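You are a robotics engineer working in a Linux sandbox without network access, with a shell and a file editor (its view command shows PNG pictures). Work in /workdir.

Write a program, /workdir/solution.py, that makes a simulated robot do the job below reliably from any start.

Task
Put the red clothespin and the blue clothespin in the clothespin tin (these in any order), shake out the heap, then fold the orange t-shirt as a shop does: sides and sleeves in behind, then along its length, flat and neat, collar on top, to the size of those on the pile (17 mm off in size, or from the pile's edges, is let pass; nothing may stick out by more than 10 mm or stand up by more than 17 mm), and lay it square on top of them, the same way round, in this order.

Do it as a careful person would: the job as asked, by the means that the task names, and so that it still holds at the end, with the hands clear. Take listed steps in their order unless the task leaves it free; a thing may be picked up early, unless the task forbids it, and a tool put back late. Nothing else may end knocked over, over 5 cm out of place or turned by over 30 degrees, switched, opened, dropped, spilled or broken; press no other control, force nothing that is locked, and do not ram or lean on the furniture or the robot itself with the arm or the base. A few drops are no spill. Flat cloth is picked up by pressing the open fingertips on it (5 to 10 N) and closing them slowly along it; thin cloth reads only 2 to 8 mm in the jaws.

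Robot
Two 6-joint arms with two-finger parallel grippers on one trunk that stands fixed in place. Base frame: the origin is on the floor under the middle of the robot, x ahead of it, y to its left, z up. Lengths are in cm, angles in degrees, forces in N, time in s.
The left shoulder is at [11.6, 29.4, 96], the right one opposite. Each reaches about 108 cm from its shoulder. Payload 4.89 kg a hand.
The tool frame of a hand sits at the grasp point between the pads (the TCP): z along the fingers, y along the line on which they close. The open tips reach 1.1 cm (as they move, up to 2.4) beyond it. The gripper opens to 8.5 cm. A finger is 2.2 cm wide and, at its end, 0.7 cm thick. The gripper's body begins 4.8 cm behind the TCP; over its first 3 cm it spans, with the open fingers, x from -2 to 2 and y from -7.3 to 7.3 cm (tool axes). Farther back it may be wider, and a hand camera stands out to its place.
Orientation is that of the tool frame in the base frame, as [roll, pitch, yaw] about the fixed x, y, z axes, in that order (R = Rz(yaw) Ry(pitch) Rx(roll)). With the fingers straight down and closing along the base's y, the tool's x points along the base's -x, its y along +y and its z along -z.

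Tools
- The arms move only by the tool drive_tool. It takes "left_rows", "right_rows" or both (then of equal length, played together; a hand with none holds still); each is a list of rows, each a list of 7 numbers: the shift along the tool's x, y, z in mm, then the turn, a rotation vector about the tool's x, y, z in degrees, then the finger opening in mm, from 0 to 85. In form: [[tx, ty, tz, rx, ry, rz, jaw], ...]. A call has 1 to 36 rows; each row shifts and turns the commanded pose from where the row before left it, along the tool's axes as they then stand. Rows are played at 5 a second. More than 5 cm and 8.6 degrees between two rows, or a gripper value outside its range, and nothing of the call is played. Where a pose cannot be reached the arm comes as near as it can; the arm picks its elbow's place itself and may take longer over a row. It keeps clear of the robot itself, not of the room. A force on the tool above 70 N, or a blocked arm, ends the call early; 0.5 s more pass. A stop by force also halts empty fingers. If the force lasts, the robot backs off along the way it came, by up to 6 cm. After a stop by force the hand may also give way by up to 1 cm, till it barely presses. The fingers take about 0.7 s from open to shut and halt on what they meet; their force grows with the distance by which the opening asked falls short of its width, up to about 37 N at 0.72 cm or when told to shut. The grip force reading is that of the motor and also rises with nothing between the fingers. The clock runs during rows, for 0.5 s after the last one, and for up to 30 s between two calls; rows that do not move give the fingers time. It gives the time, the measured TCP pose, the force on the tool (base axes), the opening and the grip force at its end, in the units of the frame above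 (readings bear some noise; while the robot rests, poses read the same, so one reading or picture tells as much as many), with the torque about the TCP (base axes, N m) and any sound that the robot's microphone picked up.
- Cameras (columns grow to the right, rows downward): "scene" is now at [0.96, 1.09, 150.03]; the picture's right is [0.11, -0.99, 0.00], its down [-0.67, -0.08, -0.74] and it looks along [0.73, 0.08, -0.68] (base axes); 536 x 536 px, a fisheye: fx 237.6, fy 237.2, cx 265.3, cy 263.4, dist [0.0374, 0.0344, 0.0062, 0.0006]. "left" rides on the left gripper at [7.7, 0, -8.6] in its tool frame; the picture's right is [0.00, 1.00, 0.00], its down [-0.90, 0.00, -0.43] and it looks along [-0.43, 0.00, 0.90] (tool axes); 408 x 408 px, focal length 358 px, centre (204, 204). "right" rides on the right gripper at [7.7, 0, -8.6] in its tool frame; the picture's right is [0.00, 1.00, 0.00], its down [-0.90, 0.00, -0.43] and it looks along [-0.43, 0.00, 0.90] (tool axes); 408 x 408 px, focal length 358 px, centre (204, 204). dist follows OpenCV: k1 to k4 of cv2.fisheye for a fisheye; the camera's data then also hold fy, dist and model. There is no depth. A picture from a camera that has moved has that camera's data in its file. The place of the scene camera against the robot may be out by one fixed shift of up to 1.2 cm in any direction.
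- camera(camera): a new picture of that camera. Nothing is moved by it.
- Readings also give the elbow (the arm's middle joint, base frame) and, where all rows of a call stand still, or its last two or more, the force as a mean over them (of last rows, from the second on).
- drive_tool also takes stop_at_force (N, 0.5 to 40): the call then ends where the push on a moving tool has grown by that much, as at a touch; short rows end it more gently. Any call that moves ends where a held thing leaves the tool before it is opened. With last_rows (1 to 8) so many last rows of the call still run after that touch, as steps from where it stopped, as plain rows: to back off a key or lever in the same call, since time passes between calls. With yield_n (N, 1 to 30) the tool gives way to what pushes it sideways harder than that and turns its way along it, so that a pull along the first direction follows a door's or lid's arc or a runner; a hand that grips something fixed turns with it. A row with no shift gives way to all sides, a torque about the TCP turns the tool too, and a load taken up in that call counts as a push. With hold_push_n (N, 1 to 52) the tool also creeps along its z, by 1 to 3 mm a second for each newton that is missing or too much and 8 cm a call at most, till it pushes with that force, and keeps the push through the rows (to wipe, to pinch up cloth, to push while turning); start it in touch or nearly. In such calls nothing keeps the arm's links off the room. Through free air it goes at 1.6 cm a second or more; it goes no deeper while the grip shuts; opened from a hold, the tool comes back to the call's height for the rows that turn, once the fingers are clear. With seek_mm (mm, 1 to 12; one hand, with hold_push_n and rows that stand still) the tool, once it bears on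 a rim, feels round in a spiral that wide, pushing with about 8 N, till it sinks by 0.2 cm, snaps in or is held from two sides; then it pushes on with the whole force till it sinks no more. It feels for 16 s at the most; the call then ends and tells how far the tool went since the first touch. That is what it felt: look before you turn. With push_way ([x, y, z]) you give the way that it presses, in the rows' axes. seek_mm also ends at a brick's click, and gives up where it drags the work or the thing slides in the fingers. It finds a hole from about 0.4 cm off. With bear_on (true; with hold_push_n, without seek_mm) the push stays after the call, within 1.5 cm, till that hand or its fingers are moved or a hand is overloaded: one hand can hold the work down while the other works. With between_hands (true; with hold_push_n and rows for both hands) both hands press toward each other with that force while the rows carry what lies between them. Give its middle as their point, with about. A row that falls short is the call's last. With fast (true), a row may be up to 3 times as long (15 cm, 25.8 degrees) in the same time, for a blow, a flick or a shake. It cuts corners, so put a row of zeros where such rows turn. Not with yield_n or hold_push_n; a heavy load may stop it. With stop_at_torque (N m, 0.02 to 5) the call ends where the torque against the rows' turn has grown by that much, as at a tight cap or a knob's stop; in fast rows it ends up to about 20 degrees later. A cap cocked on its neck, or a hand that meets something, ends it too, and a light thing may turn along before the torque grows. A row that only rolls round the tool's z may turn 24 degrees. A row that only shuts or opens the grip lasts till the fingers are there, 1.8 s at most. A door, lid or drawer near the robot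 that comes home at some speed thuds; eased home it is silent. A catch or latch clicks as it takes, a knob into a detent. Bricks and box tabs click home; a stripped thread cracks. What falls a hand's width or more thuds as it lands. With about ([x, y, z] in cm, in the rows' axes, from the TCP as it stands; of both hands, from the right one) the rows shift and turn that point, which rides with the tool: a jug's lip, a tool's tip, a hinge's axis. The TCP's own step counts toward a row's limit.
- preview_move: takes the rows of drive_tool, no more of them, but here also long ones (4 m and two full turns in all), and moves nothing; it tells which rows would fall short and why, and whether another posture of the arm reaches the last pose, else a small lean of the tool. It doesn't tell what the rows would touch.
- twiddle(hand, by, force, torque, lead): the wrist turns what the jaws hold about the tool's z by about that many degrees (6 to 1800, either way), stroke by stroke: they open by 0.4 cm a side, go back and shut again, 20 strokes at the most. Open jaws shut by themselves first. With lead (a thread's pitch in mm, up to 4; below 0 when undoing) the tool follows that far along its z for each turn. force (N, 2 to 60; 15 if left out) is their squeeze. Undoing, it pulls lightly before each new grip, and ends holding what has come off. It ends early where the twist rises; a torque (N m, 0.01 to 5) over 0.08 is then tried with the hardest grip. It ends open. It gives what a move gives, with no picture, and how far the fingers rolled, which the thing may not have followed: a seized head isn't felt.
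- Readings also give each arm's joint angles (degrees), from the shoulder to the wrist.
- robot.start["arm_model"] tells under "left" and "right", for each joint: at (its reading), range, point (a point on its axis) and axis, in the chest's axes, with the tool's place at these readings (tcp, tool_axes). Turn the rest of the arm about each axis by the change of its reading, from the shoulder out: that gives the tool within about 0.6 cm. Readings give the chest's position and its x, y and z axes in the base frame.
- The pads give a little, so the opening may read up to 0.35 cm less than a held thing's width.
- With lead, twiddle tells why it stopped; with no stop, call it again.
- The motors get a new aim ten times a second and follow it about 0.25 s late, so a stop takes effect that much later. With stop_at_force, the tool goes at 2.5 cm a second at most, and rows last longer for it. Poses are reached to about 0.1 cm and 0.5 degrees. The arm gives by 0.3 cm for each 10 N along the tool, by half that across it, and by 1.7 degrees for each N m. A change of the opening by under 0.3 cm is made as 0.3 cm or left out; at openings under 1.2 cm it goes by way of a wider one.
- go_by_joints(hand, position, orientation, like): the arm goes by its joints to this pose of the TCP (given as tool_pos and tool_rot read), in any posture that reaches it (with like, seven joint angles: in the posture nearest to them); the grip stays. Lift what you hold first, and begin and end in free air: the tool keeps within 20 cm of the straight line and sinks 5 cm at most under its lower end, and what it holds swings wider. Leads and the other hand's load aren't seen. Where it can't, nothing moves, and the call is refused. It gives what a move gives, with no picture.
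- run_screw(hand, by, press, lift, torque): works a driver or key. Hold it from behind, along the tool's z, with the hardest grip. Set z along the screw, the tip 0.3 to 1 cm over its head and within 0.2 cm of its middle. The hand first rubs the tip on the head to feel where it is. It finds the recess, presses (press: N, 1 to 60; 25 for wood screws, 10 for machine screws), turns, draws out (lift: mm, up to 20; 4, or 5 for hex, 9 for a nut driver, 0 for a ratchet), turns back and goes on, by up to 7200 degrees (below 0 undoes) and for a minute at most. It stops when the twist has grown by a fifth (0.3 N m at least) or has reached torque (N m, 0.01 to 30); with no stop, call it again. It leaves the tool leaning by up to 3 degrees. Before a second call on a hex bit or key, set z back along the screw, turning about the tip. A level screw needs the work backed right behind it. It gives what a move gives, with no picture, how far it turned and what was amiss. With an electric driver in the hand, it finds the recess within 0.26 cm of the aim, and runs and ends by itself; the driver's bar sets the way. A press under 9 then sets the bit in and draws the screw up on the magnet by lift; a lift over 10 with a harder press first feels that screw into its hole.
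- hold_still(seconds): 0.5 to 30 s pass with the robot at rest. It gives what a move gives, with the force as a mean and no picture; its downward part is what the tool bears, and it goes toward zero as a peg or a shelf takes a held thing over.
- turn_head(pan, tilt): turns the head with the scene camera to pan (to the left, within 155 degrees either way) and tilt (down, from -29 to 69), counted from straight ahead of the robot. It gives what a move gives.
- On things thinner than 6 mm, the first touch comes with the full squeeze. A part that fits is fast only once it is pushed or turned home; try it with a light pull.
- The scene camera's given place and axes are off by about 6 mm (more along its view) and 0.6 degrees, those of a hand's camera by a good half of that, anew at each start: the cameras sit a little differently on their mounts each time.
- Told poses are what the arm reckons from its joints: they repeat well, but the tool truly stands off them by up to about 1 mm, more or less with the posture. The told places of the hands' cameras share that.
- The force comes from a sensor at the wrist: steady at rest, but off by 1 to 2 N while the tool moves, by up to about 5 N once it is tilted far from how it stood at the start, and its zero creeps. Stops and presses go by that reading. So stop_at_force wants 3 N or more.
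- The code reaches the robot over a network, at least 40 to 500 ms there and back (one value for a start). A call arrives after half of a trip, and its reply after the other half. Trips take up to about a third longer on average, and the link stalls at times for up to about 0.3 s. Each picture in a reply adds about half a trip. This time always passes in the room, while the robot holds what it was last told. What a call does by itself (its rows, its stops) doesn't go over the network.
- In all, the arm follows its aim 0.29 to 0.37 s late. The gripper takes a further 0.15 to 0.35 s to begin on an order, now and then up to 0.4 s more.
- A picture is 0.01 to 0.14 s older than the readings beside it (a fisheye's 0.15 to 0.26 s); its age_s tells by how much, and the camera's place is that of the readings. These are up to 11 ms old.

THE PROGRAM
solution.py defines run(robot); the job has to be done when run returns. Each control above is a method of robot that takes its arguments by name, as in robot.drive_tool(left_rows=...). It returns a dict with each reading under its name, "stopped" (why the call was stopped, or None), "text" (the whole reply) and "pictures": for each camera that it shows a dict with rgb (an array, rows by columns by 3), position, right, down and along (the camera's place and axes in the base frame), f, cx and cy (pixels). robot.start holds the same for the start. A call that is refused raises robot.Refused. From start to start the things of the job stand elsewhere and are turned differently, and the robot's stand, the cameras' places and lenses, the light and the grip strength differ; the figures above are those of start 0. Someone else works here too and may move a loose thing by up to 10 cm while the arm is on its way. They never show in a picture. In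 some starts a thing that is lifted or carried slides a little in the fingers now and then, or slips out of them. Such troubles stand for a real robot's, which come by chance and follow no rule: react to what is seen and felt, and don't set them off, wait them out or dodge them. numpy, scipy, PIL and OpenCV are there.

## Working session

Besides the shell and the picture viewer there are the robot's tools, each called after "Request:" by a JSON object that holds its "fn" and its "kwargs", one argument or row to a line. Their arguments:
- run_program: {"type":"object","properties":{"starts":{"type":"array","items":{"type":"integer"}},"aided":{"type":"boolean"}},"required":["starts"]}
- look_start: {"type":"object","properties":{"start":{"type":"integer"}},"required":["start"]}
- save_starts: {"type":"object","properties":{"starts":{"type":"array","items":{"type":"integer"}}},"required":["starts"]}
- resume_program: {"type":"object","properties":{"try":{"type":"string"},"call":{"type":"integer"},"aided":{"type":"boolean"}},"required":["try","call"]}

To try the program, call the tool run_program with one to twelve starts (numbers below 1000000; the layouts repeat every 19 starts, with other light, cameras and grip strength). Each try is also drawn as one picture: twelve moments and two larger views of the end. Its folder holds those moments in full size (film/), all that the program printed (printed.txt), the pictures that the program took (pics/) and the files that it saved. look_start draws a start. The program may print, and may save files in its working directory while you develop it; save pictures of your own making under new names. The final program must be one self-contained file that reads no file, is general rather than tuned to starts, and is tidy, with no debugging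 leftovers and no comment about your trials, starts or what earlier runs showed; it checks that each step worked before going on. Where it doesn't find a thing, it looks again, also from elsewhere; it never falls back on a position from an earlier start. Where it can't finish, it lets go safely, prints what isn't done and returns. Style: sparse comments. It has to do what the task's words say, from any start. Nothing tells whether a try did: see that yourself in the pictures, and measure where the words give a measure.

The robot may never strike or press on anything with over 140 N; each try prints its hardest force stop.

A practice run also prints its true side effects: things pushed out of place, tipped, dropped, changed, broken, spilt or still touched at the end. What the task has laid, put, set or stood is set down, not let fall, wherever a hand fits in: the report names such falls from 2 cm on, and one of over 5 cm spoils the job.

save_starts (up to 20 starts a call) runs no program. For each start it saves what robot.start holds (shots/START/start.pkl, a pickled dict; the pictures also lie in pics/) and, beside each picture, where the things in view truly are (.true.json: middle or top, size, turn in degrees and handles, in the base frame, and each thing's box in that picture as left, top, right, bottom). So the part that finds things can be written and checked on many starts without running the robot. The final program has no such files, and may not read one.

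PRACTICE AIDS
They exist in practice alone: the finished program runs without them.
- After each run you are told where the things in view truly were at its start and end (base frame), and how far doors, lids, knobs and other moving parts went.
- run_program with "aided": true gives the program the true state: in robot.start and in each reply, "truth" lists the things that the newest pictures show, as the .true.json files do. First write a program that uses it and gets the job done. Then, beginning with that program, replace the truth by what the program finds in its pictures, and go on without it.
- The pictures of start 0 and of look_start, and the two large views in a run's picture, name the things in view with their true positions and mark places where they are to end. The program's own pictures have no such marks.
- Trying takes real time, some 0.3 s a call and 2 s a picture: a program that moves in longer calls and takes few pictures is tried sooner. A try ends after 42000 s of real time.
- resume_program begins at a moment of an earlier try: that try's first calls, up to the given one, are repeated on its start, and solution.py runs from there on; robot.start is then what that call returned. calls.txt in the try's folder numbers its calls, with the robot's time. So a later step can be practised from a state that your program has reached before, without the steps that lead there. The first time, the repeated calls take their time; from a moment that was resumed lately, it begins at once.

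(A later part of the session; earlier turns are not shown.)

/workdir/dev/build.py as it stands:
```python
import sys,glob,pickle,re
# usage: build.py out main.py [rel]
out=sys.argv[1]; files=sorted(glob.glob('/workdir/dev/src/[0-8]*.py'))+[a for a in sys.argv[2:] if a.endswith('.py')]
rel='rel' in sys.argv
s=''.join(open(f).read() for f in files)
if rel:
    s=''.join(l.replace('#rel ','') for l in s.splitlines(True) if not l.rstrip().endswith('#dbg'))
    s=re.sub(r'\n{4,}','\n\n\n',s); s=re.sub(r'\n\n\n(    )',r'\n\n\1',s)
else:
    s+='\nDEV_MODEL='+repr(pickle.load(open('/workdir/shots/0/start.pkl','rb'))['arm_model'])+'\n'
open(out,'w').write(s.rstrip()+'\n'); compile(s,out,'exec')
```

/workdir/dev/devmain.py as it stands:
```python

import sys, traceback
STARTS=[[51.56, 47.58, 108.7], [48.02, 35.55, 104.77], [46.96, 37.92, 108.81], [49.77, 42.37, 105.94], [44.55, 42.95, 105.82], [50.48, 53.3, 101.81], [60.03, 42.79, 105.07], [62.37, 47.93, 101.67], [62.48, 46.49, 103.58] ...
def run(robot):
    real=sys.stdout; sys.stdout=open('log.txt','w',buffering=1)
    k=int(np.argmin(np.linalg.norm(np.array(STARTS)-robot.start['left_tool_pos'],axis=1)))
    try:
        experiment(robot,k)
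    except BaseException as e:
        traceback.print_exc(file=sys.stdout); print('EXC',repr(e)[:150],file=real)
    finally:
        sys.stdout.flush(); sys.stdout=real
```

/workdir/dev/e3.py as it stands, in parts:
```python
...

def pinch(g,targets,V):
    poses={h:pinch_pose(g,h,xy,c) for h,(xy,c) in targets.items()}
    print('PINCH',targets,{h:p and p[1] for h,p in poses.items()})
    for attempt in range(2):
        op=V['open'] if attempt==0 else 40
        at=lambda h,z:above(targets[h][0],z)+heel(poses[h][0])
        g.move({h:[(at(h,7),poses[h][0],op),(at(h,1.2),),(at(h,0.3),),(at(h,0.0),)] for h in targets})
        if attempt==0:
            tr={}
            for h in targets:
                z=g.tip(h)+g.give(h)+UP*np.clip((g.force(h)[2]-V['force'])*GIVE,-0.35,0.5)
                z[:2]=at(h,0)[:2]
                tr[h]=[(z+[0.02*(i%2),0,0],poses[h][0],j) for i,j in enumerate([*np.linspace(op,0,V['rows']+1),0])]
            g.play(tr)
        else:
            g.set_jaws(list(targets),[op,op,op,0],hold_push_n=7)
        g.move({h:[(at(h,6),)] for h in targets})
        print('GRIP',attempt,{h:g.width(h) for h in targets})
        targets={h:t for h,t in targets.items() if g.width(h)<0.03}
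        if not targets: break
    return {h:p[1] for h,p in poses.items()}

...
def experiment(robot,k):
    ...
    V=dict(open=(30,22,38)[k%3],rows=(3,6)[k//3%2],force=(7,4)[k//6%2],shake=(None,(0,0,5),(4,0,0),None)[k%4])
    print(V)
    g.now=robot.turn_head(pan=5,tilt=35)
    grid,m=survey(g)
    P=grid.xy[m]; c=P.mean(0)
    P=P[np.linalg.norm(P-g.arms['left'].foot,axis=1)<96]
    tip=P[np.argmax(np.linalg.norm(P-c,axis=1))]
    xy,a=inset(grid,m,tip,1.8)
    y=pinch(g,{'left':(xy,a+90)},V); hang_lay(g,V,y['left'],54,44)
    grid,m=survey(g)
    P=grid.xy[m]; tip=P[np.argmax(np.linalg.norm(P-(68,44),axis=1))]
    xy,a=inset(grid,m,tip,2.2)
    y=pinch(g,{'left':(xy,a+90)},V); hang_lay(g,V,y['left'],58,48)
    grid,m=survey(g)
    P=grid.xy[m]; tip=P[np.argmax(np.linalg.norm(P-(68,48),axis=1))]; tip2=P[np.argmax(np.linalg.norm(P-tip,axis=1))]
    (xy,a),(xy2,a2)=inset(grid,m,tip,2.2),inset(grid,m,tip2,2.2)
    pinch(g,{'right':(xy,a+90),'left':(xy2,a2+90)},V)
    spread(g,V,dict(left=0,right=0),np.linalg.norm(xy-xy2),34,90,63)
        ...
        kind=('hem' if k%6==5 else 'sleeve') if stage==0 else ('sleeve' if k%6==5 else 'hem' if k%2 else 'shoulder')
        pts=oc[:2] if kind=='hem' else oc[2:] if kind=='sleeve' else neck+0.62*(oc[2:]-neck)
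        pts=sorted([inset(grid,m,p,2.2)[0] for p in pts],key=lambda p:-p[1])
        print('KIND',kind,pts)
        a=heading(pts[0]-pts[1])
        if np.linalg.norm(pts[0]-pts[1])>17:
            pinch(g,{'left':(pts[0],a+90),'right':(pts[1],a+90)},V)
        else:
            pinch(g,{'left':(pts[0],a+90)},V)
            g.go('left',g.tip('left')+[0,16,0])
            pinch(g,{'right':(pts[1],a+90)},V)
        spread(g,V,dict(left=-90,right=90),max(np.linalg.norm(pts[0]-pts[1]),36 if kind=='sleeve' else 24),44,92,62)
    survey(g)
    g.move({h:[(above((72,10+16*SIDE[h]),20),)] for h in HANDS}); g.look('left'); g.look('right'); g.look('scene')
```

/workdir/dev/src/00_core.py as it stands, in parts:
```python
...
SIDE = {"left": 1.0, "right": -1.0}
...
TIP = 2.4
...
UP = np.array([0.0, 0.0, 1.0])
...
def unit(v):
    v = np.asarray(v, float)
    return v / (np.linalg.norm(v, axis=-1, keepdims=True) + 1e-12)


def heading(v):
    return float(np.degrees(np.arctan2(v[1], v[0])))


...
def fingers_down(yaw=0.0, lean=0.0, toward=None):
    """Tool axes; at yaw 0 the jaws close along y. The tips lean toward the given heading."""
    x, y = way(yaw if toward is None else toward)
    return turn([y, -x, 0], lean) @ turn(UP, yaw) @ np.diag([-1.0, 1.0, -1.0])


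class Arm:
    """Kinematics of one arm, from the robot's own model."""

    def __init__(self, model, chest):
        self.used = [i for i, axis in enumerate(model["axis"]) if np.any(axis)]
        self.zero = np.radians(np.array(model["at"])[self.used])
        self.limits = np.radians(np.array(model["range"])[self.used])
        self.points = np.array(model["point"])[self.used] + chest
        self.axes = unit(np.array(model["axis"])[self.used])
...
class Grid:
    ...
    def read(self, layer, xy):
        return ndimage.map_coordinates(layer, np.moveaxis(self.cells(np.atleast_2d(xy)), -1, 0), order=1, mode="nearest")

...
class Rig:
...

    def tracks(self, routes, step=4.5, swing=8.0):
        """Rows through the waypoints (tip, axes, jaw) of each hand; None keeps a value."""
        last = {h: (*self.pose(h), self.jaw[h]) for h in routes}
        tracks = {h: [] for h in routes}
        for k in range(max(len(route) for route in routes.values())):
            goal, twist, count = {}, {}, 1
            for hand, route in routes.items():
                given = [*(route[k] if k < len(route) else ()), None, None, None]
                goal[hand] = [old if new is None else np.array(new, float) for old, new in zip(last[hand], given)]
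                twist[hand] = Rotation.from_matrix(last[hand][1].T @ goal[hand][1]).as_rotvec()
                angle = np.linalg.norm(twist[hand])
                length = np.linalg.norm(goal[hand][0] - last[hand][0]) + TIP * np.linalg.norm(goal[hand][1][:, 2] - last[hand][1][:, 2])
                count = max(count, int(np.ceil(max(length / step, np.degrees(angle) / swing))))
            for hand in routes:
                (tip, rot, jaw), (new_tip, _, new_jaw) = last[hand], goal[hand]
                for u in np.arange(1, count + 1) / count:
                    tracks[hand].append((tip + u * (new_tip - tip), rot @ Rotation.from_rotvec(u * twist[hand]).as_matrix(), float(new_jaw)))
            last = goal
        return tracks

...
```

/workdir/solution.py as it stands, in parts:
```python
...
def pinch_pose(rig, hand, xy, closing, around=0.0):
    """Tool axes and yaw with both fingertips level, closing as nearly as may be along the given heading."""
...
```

```bash
cd /workdir && python3 - <<'EOF'
s=open('dev/src/00_core.py').read()
old=s[s.index("            goal, twist, count"):s.index("            last = goal")]
new='''            goal, count = {}, 1
            for hand, route in routes.items():
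                given = [*(route[k] if k < len(route) else ()), None, None, None]
                goal[hand] = [old if new is None else np.array(new, float) for old, new in zip(last[hand], given)]
                change = attitude(goal[hand][1]) - attitude(last[hand][1])
                length = np.linalg.norm(goal[hand][0] - last[hand][0]) + TIP * np.radians(np.linalg.norm(change[:2]))
                count = max(count, int(np.ceil(max(length / step, np.linalg.norm(change) / swing))))
            while True:
                shares = np.linspace(0, 1, count + 1)
                rots = {h: [blend(last[h][1], goal[h][1], u) for u in shares] for h in routes}
                if all(angle_between(a, b) <= swing for h in routes for a, b in zip(rots[h], rots[h][1:])):
                    break
                count += 1
            for hand in routes:
                tip, (new_tip, _, jaw) = last[hand][0], goal[hand]
                tracks[hand] += [(tip + u * (new_tip - tip), rot, float(jaw)) for u, rot in zip(shares[1:], rots[hand][1:])]
'''
s=s.replace(old,new)
s=s.replace('''class Arm:''','''def attitude(rot):
    """Lean (a level rotation vector) and yaw of tool axes, in degrees."""
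    lean = unit(np.cross(-UP, rot[:, 2])) * np.arccos(np.clip(-rot[2, 2], -1, 1))
    upright = Rotation.from_rotvec(-lean).as_matrix() @ rot
    return np.array([*np.degrees(lean[:2]), heading(-upright[:, 0])])


def blend(first, second, share):
    """Tool axes in between; the yaw never passes through half a turn, where the wrist ends."""
    x, y, yaw = (1 - share) * attitude(first) + share * attitude(second)
    return Rotation.from_rotvec([x, y, 0], degrees=True).as_matrix() @ fingers_down(yaw)


def angle_between(first, second):
    return np.degrees(np.arccos(np.clip((np.trace(first.T @ second) - 1) / 2, -1, 1)))


class Arm:''').replace("swing=8.0","swing=8.3").replace("step=4.5","step=4.5")
open('dev/src/00_core.py','w').write(s)
s=open('dev/e3.py').read()
s=s.replace("def pinch(g,targets,V):","def pinch(g,targets,V,ar=0):").replace("pinch_pose(g,h,xy,c)","pinch_pose(g,h,xy,c,-ar*SIDE[h])")
s=s.replace("a+90)},V)\n        else","a+90)},V,45)\n        else").replace("{'left':(pts[0],a+90)},V)","{'left':(pts[0],a+90)},V,45)").replace("{'right':(pts[1],a+90)},V)","{'right':(pts[1],a+90)},V,45)")
open('dev/e3.py','w').write(s)
EOF
python3 dev/build.py solution.py dev/e3.py dev/devmain.py && time python3 dev/mock.py 0 1 2 3 4 5 6 7 8 9 10 11 2>&1 | tail -30
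```

```text
SHORT left [92. -7. 84.] 0.6 [ 17.  84.   2. 101.  70. -52.]
SHORT left [103.  27.  84.] 1.9 [ -3.  84.   2.  97.  74. -50.]
SHORT left [103.  27.  83.] 0.5 [ -3.  84.   2.  98.  74. -50.]
0 103.40000000000005
1 115.90000000000005
2 116.90000000000005
3 107.40000000000003
4 107.80000000000003
5 120.70000000000003
6 116.50000000000006
7 104.60000000000005
8 104.40000000000005
9 119.70000000000003
10 119.90000000000003
11 106.40000000000002
real	0m13.069s
user	0m11.109s
sys	0m1.037s
```

Request:
{"fn": "run_program", "kwargs": {
  "starts": [0,1,2,3,4,5,6,7,8,9,10,11],
  "aided": true
}}

```text
start 0: the program ran to its end; ended at 129 s after 62 calls; force stops 1, the hardest at 100 N; side effects: none; picture: runs/005_start0/film.png
truly, at the start (base frame, cm): red clothespin middle [65.4, 40.5, 74.7], turned -92.0 degrees; clothespin tin inside top [86.6, 44.8, 74.4], turned -106.0 degrees; blue clothespin middle [74.4, 38.4, 74.7], turned -90.0 degrees; orange t-shirt middle [85.5, 0.4, 76.8], its own corners (two of the hem, then the upper outer ends) [[86.4, -6.1, 74.2], [93.2, 0.1, 74.2], [94.5, 3.9, 74.1], [79.8, -7.0, 74.1]], the middle of its top edge [83.4, 10.4, 74.2], 20% lying open
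truly, at the end (base frame, cm): red clothespin middle [64.6, 45.9, 74.7], turned -93.0 degrees; clothespin tin inside top [86.6, 44.8, 74.4], turned -106.0 degrees; blue clothespin middle [74.8, 47.7, 74.7], turned -114.0 degrees; orange t-shirt middle [67.2, 8.3, 75.2], its own corners (two of the hem, then the upper outer ends) [[73.8, -13.1, 74.2], [81.4, 9.8, 74.2], [65.4, 34.9, 74.6], [63.2, -10.5, 75.5]], the middle of its top edge [67.0, 12.2, 76.2], 48% lying open; clothespin tin middle [86.6, 44.8, 76.5], turned -106.0 degrees; folded blue t-shirt middle [83.2, -34.7, 77.9], turned -106.0 degrees; folded yellow t-shirt middle [83.1, -34.3, 75.8], turned -108.0 degrees; laundry board middle [83.1, -34.3, 74.4], turned -107.0 degrees; checked napkin middle [109.6, 37.2, 76.0], its own corners [[119.7, 38.9, 74.1], [115.1, 28.9, 74.1], [111.8, 33.9, 76.4], [103.1, 43.4, 74.1]], 25% lying open

start 1: the program ran to its end; ended at 125 s after 72 calls; force stops 0; side effects: none; picture: runs/005_start1/film.png
truly, at the start (base frame, cm): red clothespin middle [65.2, 38.8, 74.7], turned -89.0 degrees; blue clothespin middle [73.3, 38.9, 74.7], turned -107.0 degrees; orange t-shirt middle [85.8, 0.4, 76.8], its own corners (two of the hem, then the upper outer ends) [[88.5, -5.6, 74.2], [93.3, 2.2, 74.2], [93.5, 6.3, 74.1], [82.3, -8.2, 74.1]], the middle of its top edge [81.1, 9.5, 74.2], 20% lying open
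truly, at the end (base frame, cm): red clothespin middle [86.1, 15.9, 74.7], turned 11.0 degrees; blue clothespin middle [74.4, 42.4, 74.7], turned -111.0 degrees; orange t-shirt middle [72.4, 9.7, 75.4], its own corners (two of the hem, then the upper outer ends) [[72.0, 1.4, 76.9], [69.1, 25.9, 76.0], [78.6, 25.8, 75.1], [84.8, -5.2, 75.1]], the middle of its top edge [84.4, 9.9, 74.2], 48% lying open; clothespin tin middle [89.9, 41.4, 76.5], turned -93.0 degrees; folded blue t-shirt middle [78.2, -35.1, 77.9], turned -72.0 degrees; folded yellow t-shirt middle [78.0, -34.5, 75.8], turned -75.0 degrees; laundry board middle [77.8, -34.9, 74.4], turned -73.0 degrees; checked napkin middle [109.6, 37.2, 76.0], its own corners [[119.7, 38.9, 74.1], [115.1, 28.9, 74.1], [111.8, 33.9, 76.4], [103.1, 43.4, 74.1]], 25% lying open

start 2: the program ran to its end; ended at 141 s after 72 calls; force stops 1, the hardest at 83 N; side effects: none; picture: runs/005_start2/film.png
truly, at the start (base frame, cm): red clothespin middle [64.9, 39.4, 74.7], turned -85.0 degrees; blue clothespin middle [74.3, 40.0, 74.7], turned -98.0 degrees; orange t-shirt middle [86.5, 1.0, 76.8], its own corners (two of the hem, then the upper outer ends) [[92.6, -1.3, 74.2], [90.4, 7.6, 74.2], [87.6, 10.5, 74.1], [90.2, -7.6, 74.1]], the middle of its top edge [76.7, 3.9, 74.2], 20% lying open; folded blue t-shirt middle [76.0, -34.6, 77.9], turned -87.0 degrees; folded yellow t-shirt middle [76.0, -34.2, 75.8], turned -90.0 degrees; laundry board middle [75.7, -34.4, 74.4], turned -88.0 degrees
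truly, at the end (base frame, cm): red clothespin middle [64.8, 39.8, 74.7], turned -84.0 degrees; blue clothespin middle [74.6, 41.4, 74.7], turned -99.0 degrees; orange t-shirt middle [71.6, 7.7, 75.0], its own corners (two of the hem, then the upper outer ends) [[87.9, -8.4, 74.8], [87.3, 21.0, 75.2], [66.2, 27.6, 74.1], [67.5, -11.1, 74.1]], the middle of its top edge [62.5, 9.6, 75.3], 63% lying open; clothespin tin middle [90.8, 41.2, 76.5], turned -80.0 degrees; folded blue t-shirt middle [76.0, -34.6, 77.9], turned -87.0 degrees; folded yellow t-shirt middle [76.0, -34.2, 75.8], turned -90.0 degrees; laundry board middle [75.7, -34.4, 74.4], turned -88.0 degrees; checked napkin middle [109.6, 37.2, 76.0], its own corners [[119.7, 38.9, 74.1], [115.1, 28.9, 74.1], [111.8, 33.9, 76.4], [103.1, 43.4, 74.1]], 25% lying open

start 3: the program ran to its end; ended at 151 s after 62 calls; force stops 0; side effects: none; picture: runs/005_start3/film.png
truly, at the start (base frame, cm): red clothespin middle [65.0, 43.6, 74.7], turned -80.0 degrees; clothespin tin inside top [85.7, 40.6, 74.4], turned -93.0 degrees; blue clothespin middle [73.7, 40.5, 74.7], turned -93.0 degrees; orange t-shirt middle [85.9, 2.5, 76.8], its own corners (two of the hem, then the upper outer ends) [[87.8, 8.7, 74.2], [79.0, 5.9, 74.2], [76.3, 2.9, 74.1], [94.2, 6.8, 74.1]], the middle of its top edge [83.7, -7.5, 74.2], 20% lying open
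truly, at the end (base frame, cm): red clothespin middle [65.8, 35.7, 74.7], turned -19.0 degrees; blue clothespin middle [73.7, 40.7, 74.7], turned -92.0 degrees; orange t-shirt middle [76.7, 13.3, 75.1], its own corners (two of the hem, then the upper outer ends) [[62.3, 26.1, 75.2], [64.1, -2.6, 75.7], [85.9, -3.1, 74.6], [83.4, 30.6, 74.2]], the middle of its top edge [89.5, 13.9, 74.2], 61% lying open; clothespin tin middle [85.7, 40.6, 76.5], turned -93.0 degrees; folded blue t-shirt middle [86.6, -36.8, 77.9], turned -101.0 degrees; folded yellow t-shirt middle [86.4, -36.8, 75.8], turned -103.0 degrees; laundry board middle [86.3, -36.4, 74.4], turned -102.0 degrees; checked napkin middle [109.6, 37.2, 76.0], its own corners [[119.7, 38.9, 74.1], [115.1, 28.9, 74.1], [111.8, 33.9, 76.4], [103.1, 43.4, 74.1]], 25% lying open

start 4: the program ran to its end; ended at 125 s after 62 calls; force stops 0; side effects: none; picture: runs/005_start4/film.png
truly, at the start (base frame, cm): red clothespin middle [66.8, 41.5, 74.7], turned -82.0 degrees; blue clothespin middle [73.6, 39.5, 74.7], turned -97.0 degrees; orange t-shirt middle [86.0, 2.5, 76.8], its own corners (two of the hem, then the upper outer ends) [[88.3, 8.6, 74.2], [79.4, 6.4, 74.2], [76.4, 3.7, 74.1], [94.6, 6.2, 74.1]], the middle of its top edge [83.0, -7.3, 74.2], 20% lying open
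truly, at the end (base frame, cm): red clothespin middle [66.1, 42.5, 74.7], turned -100.0 degrees; blue clothespin middle [73.6, 39.6, 74.7], turned -95.0 degrees; orange t-shirt middle [73.3, 9.1, 75.1], its own corners (two of the hem, then the upper outer ends) [[86.0, 19.2, 74.1], [84.8, -4.4, 74.7], [68.1, -8.8, 74.1], [68.3, 31.5, 74.1]], the middle of its top edge [66.3, 10.5, 74.6], 61% lying open; clothespin tin middle [90.6, 43.7, 76.5], turned -101.0 degrees; folded blue t-shirt middle [84.6, -39.5, 77.9], turned -89.0 degrees; folded yellow t-shirt middle [84.5, -39.2, 75.8], turned -92.0 degrees; laundry board middle [84.3, -39.2, 74.4], turned -90.0 degrees; checked napkin middle [109.6, 37.3, 76.0], its own corners [[119.7, 38.9, 74.1], [115.1, 29.0, 74.1], [111.7, 33.9, 76.4], [103.1, 43.5, 74.1]], 25% lying open

start 5: the program ran to its end; ended at 169 s after 76 calls; force stops 0; side effects: none; picture: runs/005_start5/film.png
truly, at the start (base frame, cm): red clothespin middle [67.6, 41.4, 74.7], turned -91.0 degrees; blue clothespin middle [71.8, 37.8, 74.7], turned -87.0 degrees; orange t-shirt middle [85.4, 2.5, 76.8], its own corners (two of the hem, then the upper outer ends) [[83.9, 8.9, 74.2], [77.7, 2.2, 74.2], [76.8, -1.7, 74.1], [90.5, 10.3, 74.1]], the middle of its top edge [88.3, -7.2, 74.2], 20% lying open
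truly, at the end (base frame, cm): red clothespin middle [67.3, 44.1, 74.7], turned -87.0 degrees; clothespin tin inside top [89.1, 46.4, 74.4], turned -83.0 degrees; orange t-shirt middle [66.5, 9.9, 75.1], its own corners (two of the hem, then the upper outer ends) [[72.2, 30.7, 75.9], [67.6, 17.1, 75.4], [69.5, -7.8, 74.2], [82.4, 8.4, 74.2]], the middle of its top edge [67.2, -3.9, 75.3], 50% lying open; clothespin tin middle [89.1, 46.4, 76.5], turned -83.0 degrees; folded blue t-shirt middle [87.1, -39.1, 77.9], turned -92.0 degrees; folded yellow t-shirt middle [86.9, -39.0, 75.8], turned -94.0 degrees; laundry board middle [86.8, -38.7, 74.4], turned -93.0 degrees; checked napkin middle [109.6, 37.2, 76.0], its own corners [[119.7, 38.9, 74.1], [115.1, 28.9, 74.1], [111.8, 33.9, 76.4], [103.1, 43.4, 74.1]], 25% lying open

start 6: the program ran to its end; ended at 148 s after 76 calls; force stops 0; side effects: pressed on the robot itself with the arm or base; picture: runs/005_start6/film.png
truly, at the start (base frame, cm): red clothespin middle [67.1, 37.8, 74.7], turned -72.0 degrees; clothespin tin inside top [87.0, 43.4, 74.4], turned -87.0 degrees; blue clothespin middle [72.0, 39.0, 74.7], turned -91.0 degrees; orange t-shirt middle [85.4, 0.4, 76.8], its own corners (two of the hem, then the upper outer ends) [[85.9, -6.2, 74.2], [93.1, -0.5, 74.2], [94.6, 3.3, 74.1], [79.2, -6.5, 74.1]], the middle of its top edge [84.1, 10.5, 74.2], 20% lying open; clothespin tin middle [87.0, 43.4, 76.5], turned -87.0 degrees; folded blue t-shirt middle [87.2, -29.9, 77.9], turned -83.0 degrees
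truly, at the end (base frame, cm): red clothespin middle [63.5, 47.5, 74.7], turned -45.0 degrees; clothespin tin inside top [87.0, 43.4, 74.4], turned -87.0 degrees; blue clothespin middle [73.1, 46.8, 74.7], turned -126.0 degrees; orange t-shirt middle [67.7, 6.4, 75.3], its own corners (two of the hem, then the upper outer ends) [[75.8, -8.6, 78.0], [83.8, 2.6, 75.2], [64.5, 30.0, 75.2], [66.5, -10.7, 76.1]], the middle of its top edge [64.7, 12.3, 76.5], 47% lying open; clothespin tin middle [87.0, 43.4, 76.5], turned -87.0 degrees; folded blue t-shirt middle [87.2, -29.9, 77.9], turned -83.0 degrees; folded yellow t-shirt middle [87.3, -29.1, 75.8], turned -85.0 degrees; laundry board middle [86.9, -29.6, 74.4], turned -84.0 degrees; checked napkin middle [109.6, 37.2, 76.0], its own corners [[119.7, 38.9, 74.1], [115.1, 28.9, 74.1], [111.8, 33.9, 76.4], [103.1, 43.4, 74.1]], 25% lying open

start 7: the program ran to its end; ended at 127 s after 62 calls; force stops 0; side effects: none; picture: runs/005_start7/film.png
truly, at the start (base frame, cm): red clothespin middle [66.1, 38.4, 74.7], turned -79.0 degrees; clothespin tin inside top [84.1, 44.1, 74.4], turned -65.0 degrees; blue clothespin middle [73.8, 40.4, 74.7], turned -89.0 degrees; orange t-shirt middle [85.5, 0.4, 76.8], its own corners (two of the hem, then the upper outer ends) [[86.0, -6.1, 74.2], [93.1, -0.4, 74.2], [94.6, 3.4, 74.1], [79.4, -6.6, 74.1]], the middle of its top edge [83.9, 10.5, 74.2], 20% lying open; clothespin tin middle [84.1, 44.1, 76.5], turned -65.0 degrees
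truly, at the end (base frame, cm): red clothespin middle [66.2, 40.3, 74.7], turned -67.0 degrees; clothespin tin inside top [84.1, 44.1, 74.4], turned -65.0 degrees; blue clothespin middle [74.4, 41.9, 74.7], turned -76.0 degrees; orange t-shirt middle [73.8, 5.6, 75.4], its own corners (two of the hem, then the upper outer ends) [[69.3, -3.4, 77.0], [62.4, 17.9, 75.8], [84.9, 19.7, 74.1], [79.1, -10.1, 74.4]], the middle of its top edge [88.7, 2.6, 74.7], 49% lying open; clothespin tin middle [84.1, 44.1, 76.5], turned -65.0 degrees; folded blue t-shirt middle [89.5, -34.5, 77.9], turned -62.0 degrees; folded yellow t-shirt middle [89.1, -34.7, 75.8], turned -64.0 degrees; laundry board middle [89.1, -34.4, 74.4], turned -63.0 degrees; checked napkin middle [109.6, 37.2, 76.0], its own corners [[119.7, 38.9, 74.1], [115.1, 28.9, 74.1], [111.8, 33.9, 76.4], [103.1, 43.4, 74.1]], 25% lying open

start 8: the program ran to its end; ended at 131 s after 62 calls; force stops 1, the hardest at 75 N; side effects: none; picture: runs/005_start8/film.png
truly, at the start (base frame, cm): red clothespin middle [66.3, 40.5, 74.7], turned -99.0 degrees; clothespin tin inside top [90.9, 43.0, 74.4], turned -94.0 degrees; blue clothespin middle [72.8, 39.0, 74.7], turned -84.0 degrees; orange t-shirt middle [85.7, 2.5, 76.8], its own corners (two of the hem, then the upper outer ends) [[85.9, 9.1, 74.2], [78.1, 4.2, 74.2], [76.2, 0.6, 74.1], [92.6, 8.8, 74.1]], the middle of its top edge [86.0, -7.6, 74.2], 21% lying open; clothespin tin middle [90.9, 43.0, 76.5], turned -94.0 degrees
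truly, at the end (base frame, cm): red clothespin middle [64.9, 42.3, 74.7], turned -117.0 degrees; blue clothespin middle [72.8, 39.6, 74.7], turned -88.0 degrees; orange t-shirt middle [68.9, 9.5, 75.2], its own corners (two of the hem, then the upper outer ends) [[82.2, 14.2, 74.7], [80.7, -7.5, 75.1], [63.1, -12.9, 74.4], [66.5, 31.3, 74.5]], the middle of its top edge [67.3, 11.0, 75.5], 48% lying open; clothespin tin middle [90.9, 43.0, 76.5], turned -94.0 degrees; folded blue t-shirt middle [83.1, -37.5, 77.9], turned -107.0 degrees; folded yellow t-shirt middle [83.0, -37.1, 75.8], turned -110.0 degrees; laundry board middle [83.0, -37.1, 74.4], turned -108.0 degrees; checked napkin middle [109.6, 37.2, 76.0], its own corners [[119.7, 38.9, 74.1], [115.1, 28.9, 74.1], [111.8, 33.9, 76.4], [103.1, 43.4, 74.1]], 25% lying open

start 9: the program ran to its end; ended at 150 s after 72 calls; force stops 1, the hardest at 84 N; side effects: none; picture: runs/005_start9/film.png
truly, at the start (base frame, cm): red clothespin middle [66.1, 42.3, 74.7], turned -66.0 degrees; blue clothespin middle [74.2, 38.4, 74.7], turned -92.0 degrees; orange t-shirt middle [84.6, 2.1, 76.8], its own corners (two of the hem, then the upper outer ends) [[78.7, 5.0, 74.2], [80.0, -4.1, 74.2], [82.4, -7.3, 74.1], [81.8, 10.9, 74.1]], the middle of its top edge [94.0, -1.9, 74.2], 20% lying open
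truly, at the end (base frame, cm): red clothespin middle [65.5, 42.6, 74.7], turned -66.0 degrees; clothespin tin inside top [88.4, 44.3, 74.4], turned -113.0 degrees; blue clothespin middle [74.9, 38.9, 74.7], turned -86.0 degrees; orange t-shirt middle [77.1, 11.0, 75.0], its own corners (two of the hem, then the upper outer ends) [[59.3, -4.6, 75.8], [59.0, 26.0, 75.7], [86.1, 28.5, 75.8], [88.8, -3.5, 75.3]], the middle of its top edge [93.9, 11.9, 74.2], 72% lying open; clothespin tin middle [88.4, 44.3, 76.5], turned -113.0 degrees; folded blue t-shirt middle [79.6, -41.9, 77.9], turned -103.0 degrees; folded yellow t-shirt middle [79.4, -41.8, 75.8], turned -105.0 degrees; laundry board middle [79.4, -41.6, 74.4], turned -104.0 degrees; checked napkin middle [109.6, 37.2, 76.0], its own corners [[119.7, 38.9, 74.1], [115.1, 28.9, 74.1], [111.8, 33.9, 76.4], [103.1, 43.4, 74.1]], 25% lying open

start 10: the program ran to its end; ended at 141 s after 72 calls; force stops 0; side effects: none; picture: runs/005_start10/film.png
truly, at the start (base frame, cm): red clothespin middle [68.2, 43.9, 74.7], turned -79.0 degrees; clothespin tin inside top [87.2, 45.6, 74.4], turned -113.0 degrees; blue clothespin middle [74.8, 38.3, 74.7], turned -85.0 degrees; orange t-shirt middle [85.3, 0.4, 76.8], its own corners (two of the hem, then the upper outer ends) [[85.1, -6.2, 74.2], [92.9, -1.3, 74.2], [94.8, 2.3, 74.1], [78.4, -5.8, 74.1]], the middle of its top edge [85.0, 10.6, 74.2], 20% lying open
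truly, at the end (base frame, cm): red clothespin middle [68.4, 53.0, 74.7], turned -61.0 degrees; clothespin tin inside top [87.2, 45.6, 74.4], turned -113.0 degrees; blue clothespin middle [75.6, 40.2, 74.7], turned -88.0 degrees; orange t-shirt middle [68.7, 9.5, 75.4], its own corners (two of the hem, then the upper outer ends) [[79.5, -8.6, 74.4], [84.3, 22.7, 75.0], [66.8, 29.8, 74.8], [70.7, -9.9, 74.1]], the middle of its top edge [70.7, 12.0, 74.2], 52% lying open; folded blue t-shirt middle [78.5, -29.9, 77.9], turned -78.0 degrees; folded yellow t-shirt middle [78.5, -28.9, 75.8], turned -81.0 degrees; clothespin tin middle [87.2, 45.6, 76.5], turned -113.0 degrees; laundry board middle [78.2, -29.6, 74.4], turned -79.0 degrees; checked napkin middle [109.6, 37.2, 76.0], its own corners [[119.7, 38.9, 74.1], [115.1, 28.9, 74.1], [111.8, 33.9, 76.4], [103.1, 43.4, 74.1]], 25% lying open

start 11: the program ran to its end; ended at 185 s after 73 calls; force stops 2, the hardest at 74 N; side effects: none; picture: runs/005_start11/film.png
truly, at the start (base frame, cm): red clothespin middle [66.3, 43.8, 74.7], turned -116.0 degrees; blue clothespin middle [72.5, 40.6, 74.7], turned -86.0 degrees; orange t-shirt middle [86.3, 0.7, 76.8], its own corners (two of the hem, then the upper outer ends) [[91.5, -3.3, 74.2], [92.0, 5.9, 74.2], [90.2, 9.5, 74.1], [87.4, -8.5, 74.1]], the middle of its top edge [77.8, 6.3, 74.2], 21% lying open
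truly, at the end (base frame, cm): orange t-shirt middle [76.3, 40.5, 76.4], its own corners (two of the hem, then the upper outer ends) [[92.7, 47.1, 75.1], [85.8, 41.0, 74.6], [60.6, 42.8, 76.8], [66.3, 39.4, 78.8]], the middle of its top edge [66.1, 41.1, 74.2], 34% lying open; clothespin tin middle [89.6, 39.4, 76.5], turned -85.0 degrees; folded blue t-shirt middle [76.7, -39.9, 77.9], turned -90.0 degrees; folded yellow t-shirt middle [76.6, -39.7, 75.8], turned -93.0 degrees; laundry board middle [76.4, -39.6, 74.4], turned -92.0 degrees; checked napkin middle [109.6, 37.2, 76.0], its own corners [[119.7, 38.9, 74.1], [115.1, 28.9, 74.1], [111.8, 33.9, 76.4], [103.1, 43.4, 74.1]], 25% lying open
```

```bash
cd /workdir; ls -d runs/005*; cut -c1-170 runs/005_start1/log.txt | head -70
```

```text
runs/005_start0
runs/005_start1
runs/005_start10
runs/005_start11
runs/005_start2
runs/005_start3
runs/005_start4
runs/005_start5
runs/005_start6
runs/005_start7
runs/005_start8
runs/005_start9
{'open': 22, 'rows': 3, 'force': 7, 'shake': (0, 0, 5)}
[3.5|12]   drive7  left [63.97, 25.95, 116.01] [179.9, 0.0, 180.0] F [-0.1, 0.1, 0.0] w 8.52 0.0
[3.5|12]   drive7  right [63.98, -6.04, 115.98] [179.9, 0.0, 179.9] F [-0.6, 0.4, -0.2] w 8.52 0.1
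  shot 0 left ([[88.5, -5.6, 74.2], [93.3, 2.2, 74.2], [93.5, 6.3, 74.1], [82.3, -8.2, 74.1]], [81.1, 9.5, 74.2], 0.2, 81.3)
  shot 1 right ([[88.5, -5.6, 74.2], [93.3, 2.2, 74.2], [93.5, 6.3, 74.1], [82.3, -8.2, 74.1]], [81.1, 9.5, 74.2], 0.2, 81.3)
area 312.68000000000006
PINCH {'left': (array([82.46953913, 10.60134375]), 2.214050119140907)} {'left': -87.78594988085909}
[7.6|91]   drive15  left [82.51, 10.52, 74.31] [179.9, 0.1, 92.2] F [-0.4, 0.5, 5.1] w 2.24 0.6
[10.3|239]   drive5  left [82.46, 10.61, 74.32] [-179.8, 0.1, 92.1] F [-1.3, 0.8, 6.4] w 0.28 40.8
[11.5|296]   drive2  left [82.42, 10.59, 79.85] [-179.6, 0.0, 92.1] F [0.0, 0.1, -0.7] w 0.24 40.4
GRIP 0 {'left': 0.24}
[14.4|436]   drive12  left [73.1, -2.21, 117.11] [158.4, 15.8, 86.7] F [26.4, 19.7, -37.1] w 0.24 40.0
  text: ['left hand out of reach, approached as far as the arm can: row 10 (row 10: the arm would meet the other arm; short by 1.2 cm and 1.0 degrees)']
  shot 2 scene ([[72.2, -2.5, 78.6], [75.5, -6.9, 82.4], [79.8, -1.8, 103.6], [69.1, 0.3, 92.4]], [70.6, -2.1, 115.0], 0.1, 119.5)
[15.5|491]   drive9 {'fast': True} left [73.15, -2.22, 117.15] [158.1, 15.8, 86.6] F [24.9, 19.8, -36.6] w 0.24 40.4
  text: ['left hand out of reach, approached as far as the arm can: row 1 (row 1: the arm would meet the other arm; short by 5.0 cm and 0.0 degrees)']
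  shot 3 scene ([[71.2, -3.6, 78.5], [74.9, -8.0, 82.4], [79.6, -2.2, 103.3], [68.6, -0.8, 92.2]], [70.6, -2.2, 115.0], 0.11, 119.5)
[19.9|670]   drive15  left [63.54, 43.66, 79.61] [-177.8, -0.9, 94.5] F [0.0, -0.2, 0.3] w 4.04 0.0
[23.3|678]   drive13  left [63.96, 25.98, 115.98] [179.8, 0.2, -180.0] F [0.0, -0.2, -0.7] w 8.52 0.1
[23.3|678]   drive13  right [64.02, -6.01, 115.98] [180.0, 0.0, 179.9] F [0.1, 0.5, -0.9] w 8.52 0.2
  shot 4 left ([[68.5, 1.9, 74.2], [72.3, 4.6, 75.2], [70.5, 30.9, 74.2], [62.9, 18.4, 74.1]], [64.5, 41.0, 75.7], 0.38, 78.7)
  shot 5 right ([[68.5, 1.9, 74.2], [72.3, 4.6, 75.2], [70.5, 30.9, 74.2], [62.9, 18.4, 74.1]], [64.5, 41.0, 75.7], 0.38, 78.7)
area 592.1200000000001
PINCH {'left': (array([69.76478307,  3.03529179]), 202.31163670673823)} {'left': -67.68836329326177}
[27.3|715]   drive14  left [69.71, 2.93, 74.26] [180.0, 0.1, 112.5] F [-1.2, 0.5, 6.3] w 2.2 0.2
[30.3|852]   drive5  left [69.85, 3.03, 74.27] [179.9, 0.1, 111.9] F [0.8, 0.4, 6.7] w 0.2 34.1
[31.5|904]   drive2  left [69.7, 3.06, 79.92] [-179.9, 0.1, 111.9] F [-0.1, 0.0, -0.6] w 0.2 34.4
GRIP 0 {'left': 0.2}
[32.9|994]   drive13  left [69.78, 1.36, 89.58] [177.0, 5.5, 112.2] F [0.0, 0.2, -1.0] w 0.2 34.1
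  text: ['left hand out of reach, approached as far as the arm can: row 3 (row 3: the arm would meet the other arm; short by 2.4 cm and 2.0 degrees)']
  shot 6 scene ([[69.6, -0.1, 89.1], [71.2, 2.7, 89.1], [71.4, 25.2, 74.5], [64.0, 11.5, 74.1]], [65.3, 34.7, 75.1], 0.32, 90.4)
[34.0|1057]   drive9 {'fast': True} left [69.76, 1.34, 89.58] [177.0, 5.6, 112.2] F [0.1, -0.1, -1.0] w 0.2 34.3
  text: ['left hand out of reach, approached as far as the arm can: row 1 (row 1: the arm would meet the other arm; short by 5.0 cm and 0.0 degrees)']
  shot 7 scene ([[69.6, -0.1, 89.1], [71.1, 2.7, 89.1], [71.4, 25.2, 74.5], [64.0, 11.5, 74.1]], [65.3, 34.7, 75.1], 0.32, 90.5)
[37.7|1359]   drive12  left [68.09, 48.05, 77.16] [179.7, -0.1, 112.2] F [0.2, -0.3, -0.1] w 4.0 0.1
[40.6|1464]   drive11  left [64.09, 25.94, 115.99] [179.8, -0.3, 179.9] F [0.4, 0.3, -0.5] w 8.52 0.1
[40.6|1464]   drive11  right [64.03, -5.98, 115.96] [180.0, 0.0, -179.6] F [-0.4, 0.3, -0.3] w 8.52 0.0
  shot 8 left ([[68.2, 45.8, 79.0], [66.7, 48.7, 74.2], [71.3, 34.8, 74.4], [66.8, 19.4, 74.1]], [63.8, 42.4, 75.2], 0.24, 80.8)
  shot 9 right ([[68.2, 45.8, 79.0], [66.7, 48.7, 74.2], [71.3, 34.8, 74.4], [66.8, 19.4, 74.1]], [63.8, 42.4, 75.2], 0.24, 80.8)
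area 366.56000000000006
PINCH {'right': (array([67.06876107, 20.54947972]), 167.69748838189167), 'left': (array([66.0875889 , 48.45471282]), 12.804866121625224)} {'right': 77.69748838189167, 'le
[44.6|1541]   drive14  right [67.11, 20.62, 74.27] [-179.9, 0.1, -102.4] F [-0.6, 0.0, 5.4] w 2.24 0.1
[44.6|1541]   drive14  left [66.25, 48.37, 74.4] [179.9, 0.6, 103.1] F [-1.4, -0.4, 12.2] w 2.28 1.2
[47.6|1868]   drive5  right [67.17, 20.54, 74.3] [-179.8, 0.0, -102.3] F [-1.0, -1.0, 6.9] w 0.24 43.0
[47.6|1868]   drive5  left [66.04, 48.53, 74.44] [179.8, -0.4, 102.4] F [-1.3, 0.3, 8.2] w 0.16 35.0
[48.7|1971]   drive2  right [67.02, 20.55, 79.83] [-180.0, -0.1, -102.3] F [-0.2, 0.3, -0.7] w 0.24 42.6
[48.7|1971]   drive2  left [66.05, 48.45, 79.92] [179.8, -0.5, 102.4] F [-0.1, -0.2, -0.4] w 0.12 34.2
GRIP 0 {'right': 0.24, 'left': 0.12}
[51.7|2277]   drive11  left [90.21, 25.05, 107.92] [-176.1, 19.3, -179.0] F [-0.1, -0.4, -0.9] w 0.12 34.9
[51.7|2277]   drive11  right [90.06, -3.02, 107.96] [164.1, 31.6, 175.5] F [0.5, 1.5, -1.6] w 0.24 42.8
  shot 10 scene ([[90.2, 24.1, 105.3], [88.8, 24.6, 87.8], [85.0, 12.7, 75.4], [88.9, -2.7, 106.5]], [93.9, -2.1, 85.0], 0.18, 110.1)
[54.8|2515]   drive20 {'stop_at_force': 3} left [90.11, 29.76, 107.93] [-176.0, 19.4, -179.1] F [-0.2, -1.9, -0.2] w 0.12 33.9
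[54.8|2515]   drive20 {'stop_at_force': 3} right [89.98, -7.65, 107.91] [164.3, 31.6, 175.6] F [-0.2, 2.9, -1.6] w 0.24 42.5
  stopped: stopped in row 12 (right hand): the force on the tool changed by as much as was asked; the commanded pose now lies on the row's line, as far along as the tool 
SPAN 37.400683194003285
  shot 11 scene ([[90.4, 25.8, 106.0], [87.9, 25.6, 88.8], [87.0, 12.8, 74.2], [88.7, -7.3, 106.5]], [95.5, -3.4, 86.1], 0.18, 109.9)
[55.9|2591]   drive1  left [89.96, 29.13, 108.1] [-176.1, 19.4, -179.1] F [-0.3, -1.0, -0.7] w 0.12 34.3
[55.9|2591]   drive1  right [89.97, -7.21, 108.05] [164.3, 31.6, 175.6] F [-0.3, 2.4, -2.0] w 0.24 42.9
[58.5|2730]   drive9 {'fast': True} left [90.05, 29.11, 108.05] [-176.1, 19.4, -179.1] F [-0.1, -1.2, -1.6] w 0.12 34.6
[58.5|2730]   drive9 {'fast': True} right [90.02, -7.27, 108.03] [164.3, 31.6, 175.6] F [0.1, 3.1, -1.9] w 0.24 42.3
  shot 12 scene ([[90.3, 25.7, 105.8], [86.7, 25.4, 89.0], [95.1, 11.9, 74.1], [88.7, -6.8, 106.7]], [94.9, -3.9, 85.9], 0.2, 110.0)
[62.6|2945]   drive13  left [63.02, 29.16, 75.51] [-179.6, 30.0, -179.9] F [-0.3, -0.2, -0.6] w 3.52 0.1
[62.6|2945]   drive13  right [62.95, -7.02, 75.52] [179.6, 30.0, 179.8] F [0.7, 1.3, -0.8] w 3.52 0.0
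[66.3|3022]   drive10  left [63.97, 25.87, 115.95] [179.8, 0.2, 179.9] F [-0.3, 0.0, -0.2] w 8.48 0.0
[66.3|3022]   drive10  right [64.14, -5.93, 115.92] [-179.9, 0.0, -179.9] F [-0.2, -0.4, -0.3] w 8.52 0.1
  shot 13 left ([[63.7, 22.7, 74.2], [82.2, 26.5, 75.2], [95.1, 11.9, 74.1], [62.8, -9.2, 74.1]], [86.6, -3.2, 75.0], 0.68, 77.7)
  shot 14 right ([[63.7, 22.7, 74.2], [82.2, 26.5, 75.2], [95.1, 11.9, 74.1], [62.8, -9.2, 74.1]], [86.6, -3.2, 75.0], 0.68, 77.7)
area 1049.9600000000003
KIND sleeve [array([93.00792224, 11.21940419]), array([64.16783084, -7.47691011])]
PINCH {'left': (array([93.00792224, 11.21940419]), 122.95433849795248), 'right': (array([64.16783084, -7.47691011]), 122.95433849795248)} {'left': 32.95433849795248, 'rig
```

```bash
cd /workdir; cat > dev/sheet.py <<'EOF'
import sys,glob,cv2,numpy as np
# sheet.py out scale pattern dirs...
out,scale,pat=sys.argv[1],float(sys.argv[2]),sys.argv[3]
rows=[]
for d in sys.argv[4:]:
    ims=[]
    for f in sorted(glob.glob(d+'/'+pat)):
        im=cv2.resize(cv2.imread(f),None,fx=scale,fy=scale,interpolation=cv2.INTER_AREA)
        cv2.putText(im,d.split('start')[-1]+':'+f.split('_')[-1][:-4],(3,14),0,0.5,(0,255,255),1); ims.append(im)
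    if ims: rows.append(np.hstack(ims))
W=max(r.shape[1] for r in rows)
cv2.imwrite(out,np.vstack([np.pad(r,((0,0),(0,W-r.shape[1]),(0,0))) for r in rows]))
EOF
python3 dev/sheet.py /tmp/a.png 0.62 'top_*.png' runs/005_start{0,1,2,3,4,5}; python3 dev/sheet.py /tmp/b.png 0.62 'top_*.png' runs/005_start{6,7,8,9,10,11}; for i in $(seq 0 11); do echo -n "$i: "; head -1 runs/005_start$i/log.txt | tr -d "\n'"; grep -E "^(GRIP|SPAN|KIND)" runs/005_start$i/log.txt | sed -E "s/\[array.*//; s/'left': /L/; s/'right': /R/; s/(SPAN [0-9]+\.[0-9]).*/\1/; s/GRIP //" | tr '\n' ' '; echo; done; grep -h -B2 "70 N\|above" runs/005_start*/log.txt | cut -c1-220 | head -20
```

```text
0: {open: 30, rows: 3, force: 7, shake: None}0 {L0.2} 0 {L0.32} 0 {R0.28, L0.32} SPAN 23.3 KIND sleeve  0 {L0.4, R0.28} SPAN 41.6 KIND shoulder  0 {L0.32, R0.44} SPAN 32.9 
1: {open: 22, rows: 3, force: 7, shake: (0, 0, 5)}0 {L0.24} 0 {L0.2} 0 {R0.24, L0.12} SPAN 37.4 KIND sleeve  0 {L0.24, R0.32} SPAN 38.5 KIND hem  0 {L0.2, R0.2} SPAN 27.8 
2: {open: 38, rows: 3, force: 7, shake: (4, 0, 0)}0 {L0.4} 0 {L0.43} 0 {R0.4, L0.36} SPAN 48.3 KIND sleeve  0 {L0.47, R0.43} SPAN 42.1 KIND shoulder  0 {L0.36, R0.43} SPAN 29.6 
3: {open: 30, rows: 6, force: 7, shake: None}0 {L0.29} 0 {L0.12} 0 {R0.2, L1.92} SPAN 46.8 KIND sleeve  0 {L0.33, R0.23} SPAN 48.5 KIND hem  0 {L0.29, R0.29} SPAN 26.7 
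4: {open: 22, rows: 6, force: 7, shake: None}0 {L0.32} 0 {L0.32} 0 {R0.15, L0.43} SPAN 48.8 KIND sleeve  0 {L0.24, R0.2} SPAN 45.5 KIND shoulder  0 {L0.2, R0.24} SPAN 26.2 
5: {open: 38, rows: 6, force: 7, shake: (0, 0, 5)}0 {L0.51} 0 {L0.37} 0 {R0.61, L0.31} SPAN 41.8 KIND hem  0 {L0.54, R0.65} SPAN 27.2 KIND sleeve  0 {L0.44} 0 {R0.27} SPAN 36.6 
6: {open: 30, rows: 3, force: 4, shake: (4, 0, 0)}0 {L0.31} 0 {L0.2} 0 {R0.31, L0.35} SPAN 28.5 KIND sleeve  0 {L0.35} 0 {R0.31} SPAN 37.4 KIND shoulder  0 {L0.47, R0.43} SPAN 28.1 
7: {open: 22, rows: 3, force: 4, shake: None}0 {L0.16} 0 {L0.32} 0 {R0.28, L0.2} SPAN 44.5 KIND sleeve  0 {L0.32, R0.44} SPAN 45.4 KIND hem  0 {L0.12, R0.32} SPAN 30.5 
8: {open: 38, rows: 3, force: 4, shake: None}0 {L0.29} 0 {L0.4} 0 {R0.25, L0.47} SPAN 46.8 KIND sleeve  0 {L0.51, R0.4} SPAN 48.1 KIND shoulder  0 {L0.4, R0.68} SPAN 28.2 
9: {open: 30, rows: 6, force: 4, shake: (0, 0, 5)}0 {L0.48} 0 {L0.33} 0 {R0.41, L0.3} SPAN 40.4 KIND sleeve  0 {L0.52, R0.3} SPAN 41.5 KIND hem  0 {L0.3, R0.48} SPAN 31.0 
10: {open: 22, rows: 6, force: 4, shake: (4, 0, 0)}0 {L0.2} 0 {L0.11} 0 {R0.25, L0.25} SPAN 28.4 KIND sleeve  0 {L0.17, R0.48} SPAN 49.6 KIND shoulder  0 {L0.2, R0.28} SPAN 28.3 
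11: {open: 38, rows: 6, force: 4, shake: None}0 {L0.61} 0 {L0.27} 0 {R0.44, L0.48} SPAN 41.0 KIND hem  0 {L0.61} 0 {R0.37} SPAN 27.5 KIND sleeve  0 {L0.31} 0 {R0.0} 1 {R0.0} SPAN 56.0 
GRIP 0 {'left': 0.61}
[22.7|867]   drive12  left [72.38, -2.13, 114.85] [174.0, 20.2, 123.3] F [3.5, -3.3, -2.1] w 0.61 3.8
  stopped: stopped in row 11 (right hand): the force on the tool passed its limit at 70 N (the readings are from after the stop) (hand on the other arm); the commanded pose is now the measured one
  text: ['left hand out of reach, approached as far as the arm can: row 10 (row 10: the arm would meet the other arm; short by 2.1 cm and 1.0 degrees)', 'stops so far: 1, the hardest at 70 N']
  shot 2 scene ([[75.5, -3.7, 78.1], [77.2, -8.1, 81.7], [73.4, -0.1, 100.7], [72.2, -1.5, 93.1]], [72.5, -2.5, 115.4], 0.1, 118.3)
[27.4|1099]   drive15  left [68.46, 44.06, 76.79] [179.7, 0.4, 123.7] F [0.6, 0.2, -0.5] w 4.05 0.1
  text: ['stops so far: 1, the hardest at 70 N']
[30.5|1126]   drive11  left [64.11, 25.94, 116.08] [179.9, -0.2, -179.8] F [0.6, 0.6, 0.4] w 8.47 0.1
[30.5|1126]   drive11  right [64.01, -6.0, 115.92] [-179.9, 0.3, -180.0] F [0.1, 0.6, -0.1] w 8.53 0.1
  text: ['stops so far: 1, the hardest at 70 N']
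--
PINCH {'left': (array([76.26058715,  5.97168957]), 224.40559542123506)} {'left': -45.59440457876494}
[34.8|1204]   drive14  left [76.37, 5.89, 74.28] [179.8, 0.3, 134.6] F [-0.6, 0.4, 5.6] w 3.84 0.8
  text: ['stops so far: 1, the hardest at 70 N']
[43.0|1987]   drive8  left [76.37, 6.04, 74.41] [179.9, -0.2, 134.0] F [0.5, 3.0, 8.0] w 0.54 2.7
  text: ['stops so far: 1, the hardest at 70 N']
[45.0|2191]   drive2  left [76.13, 5.97, 79.86] [179.9, -0.3, 134.0] F [0.5, 0.1, 0.1] w 0.27 26.3
  text: ['stops so far: 1, the hardest at 70 N']
```

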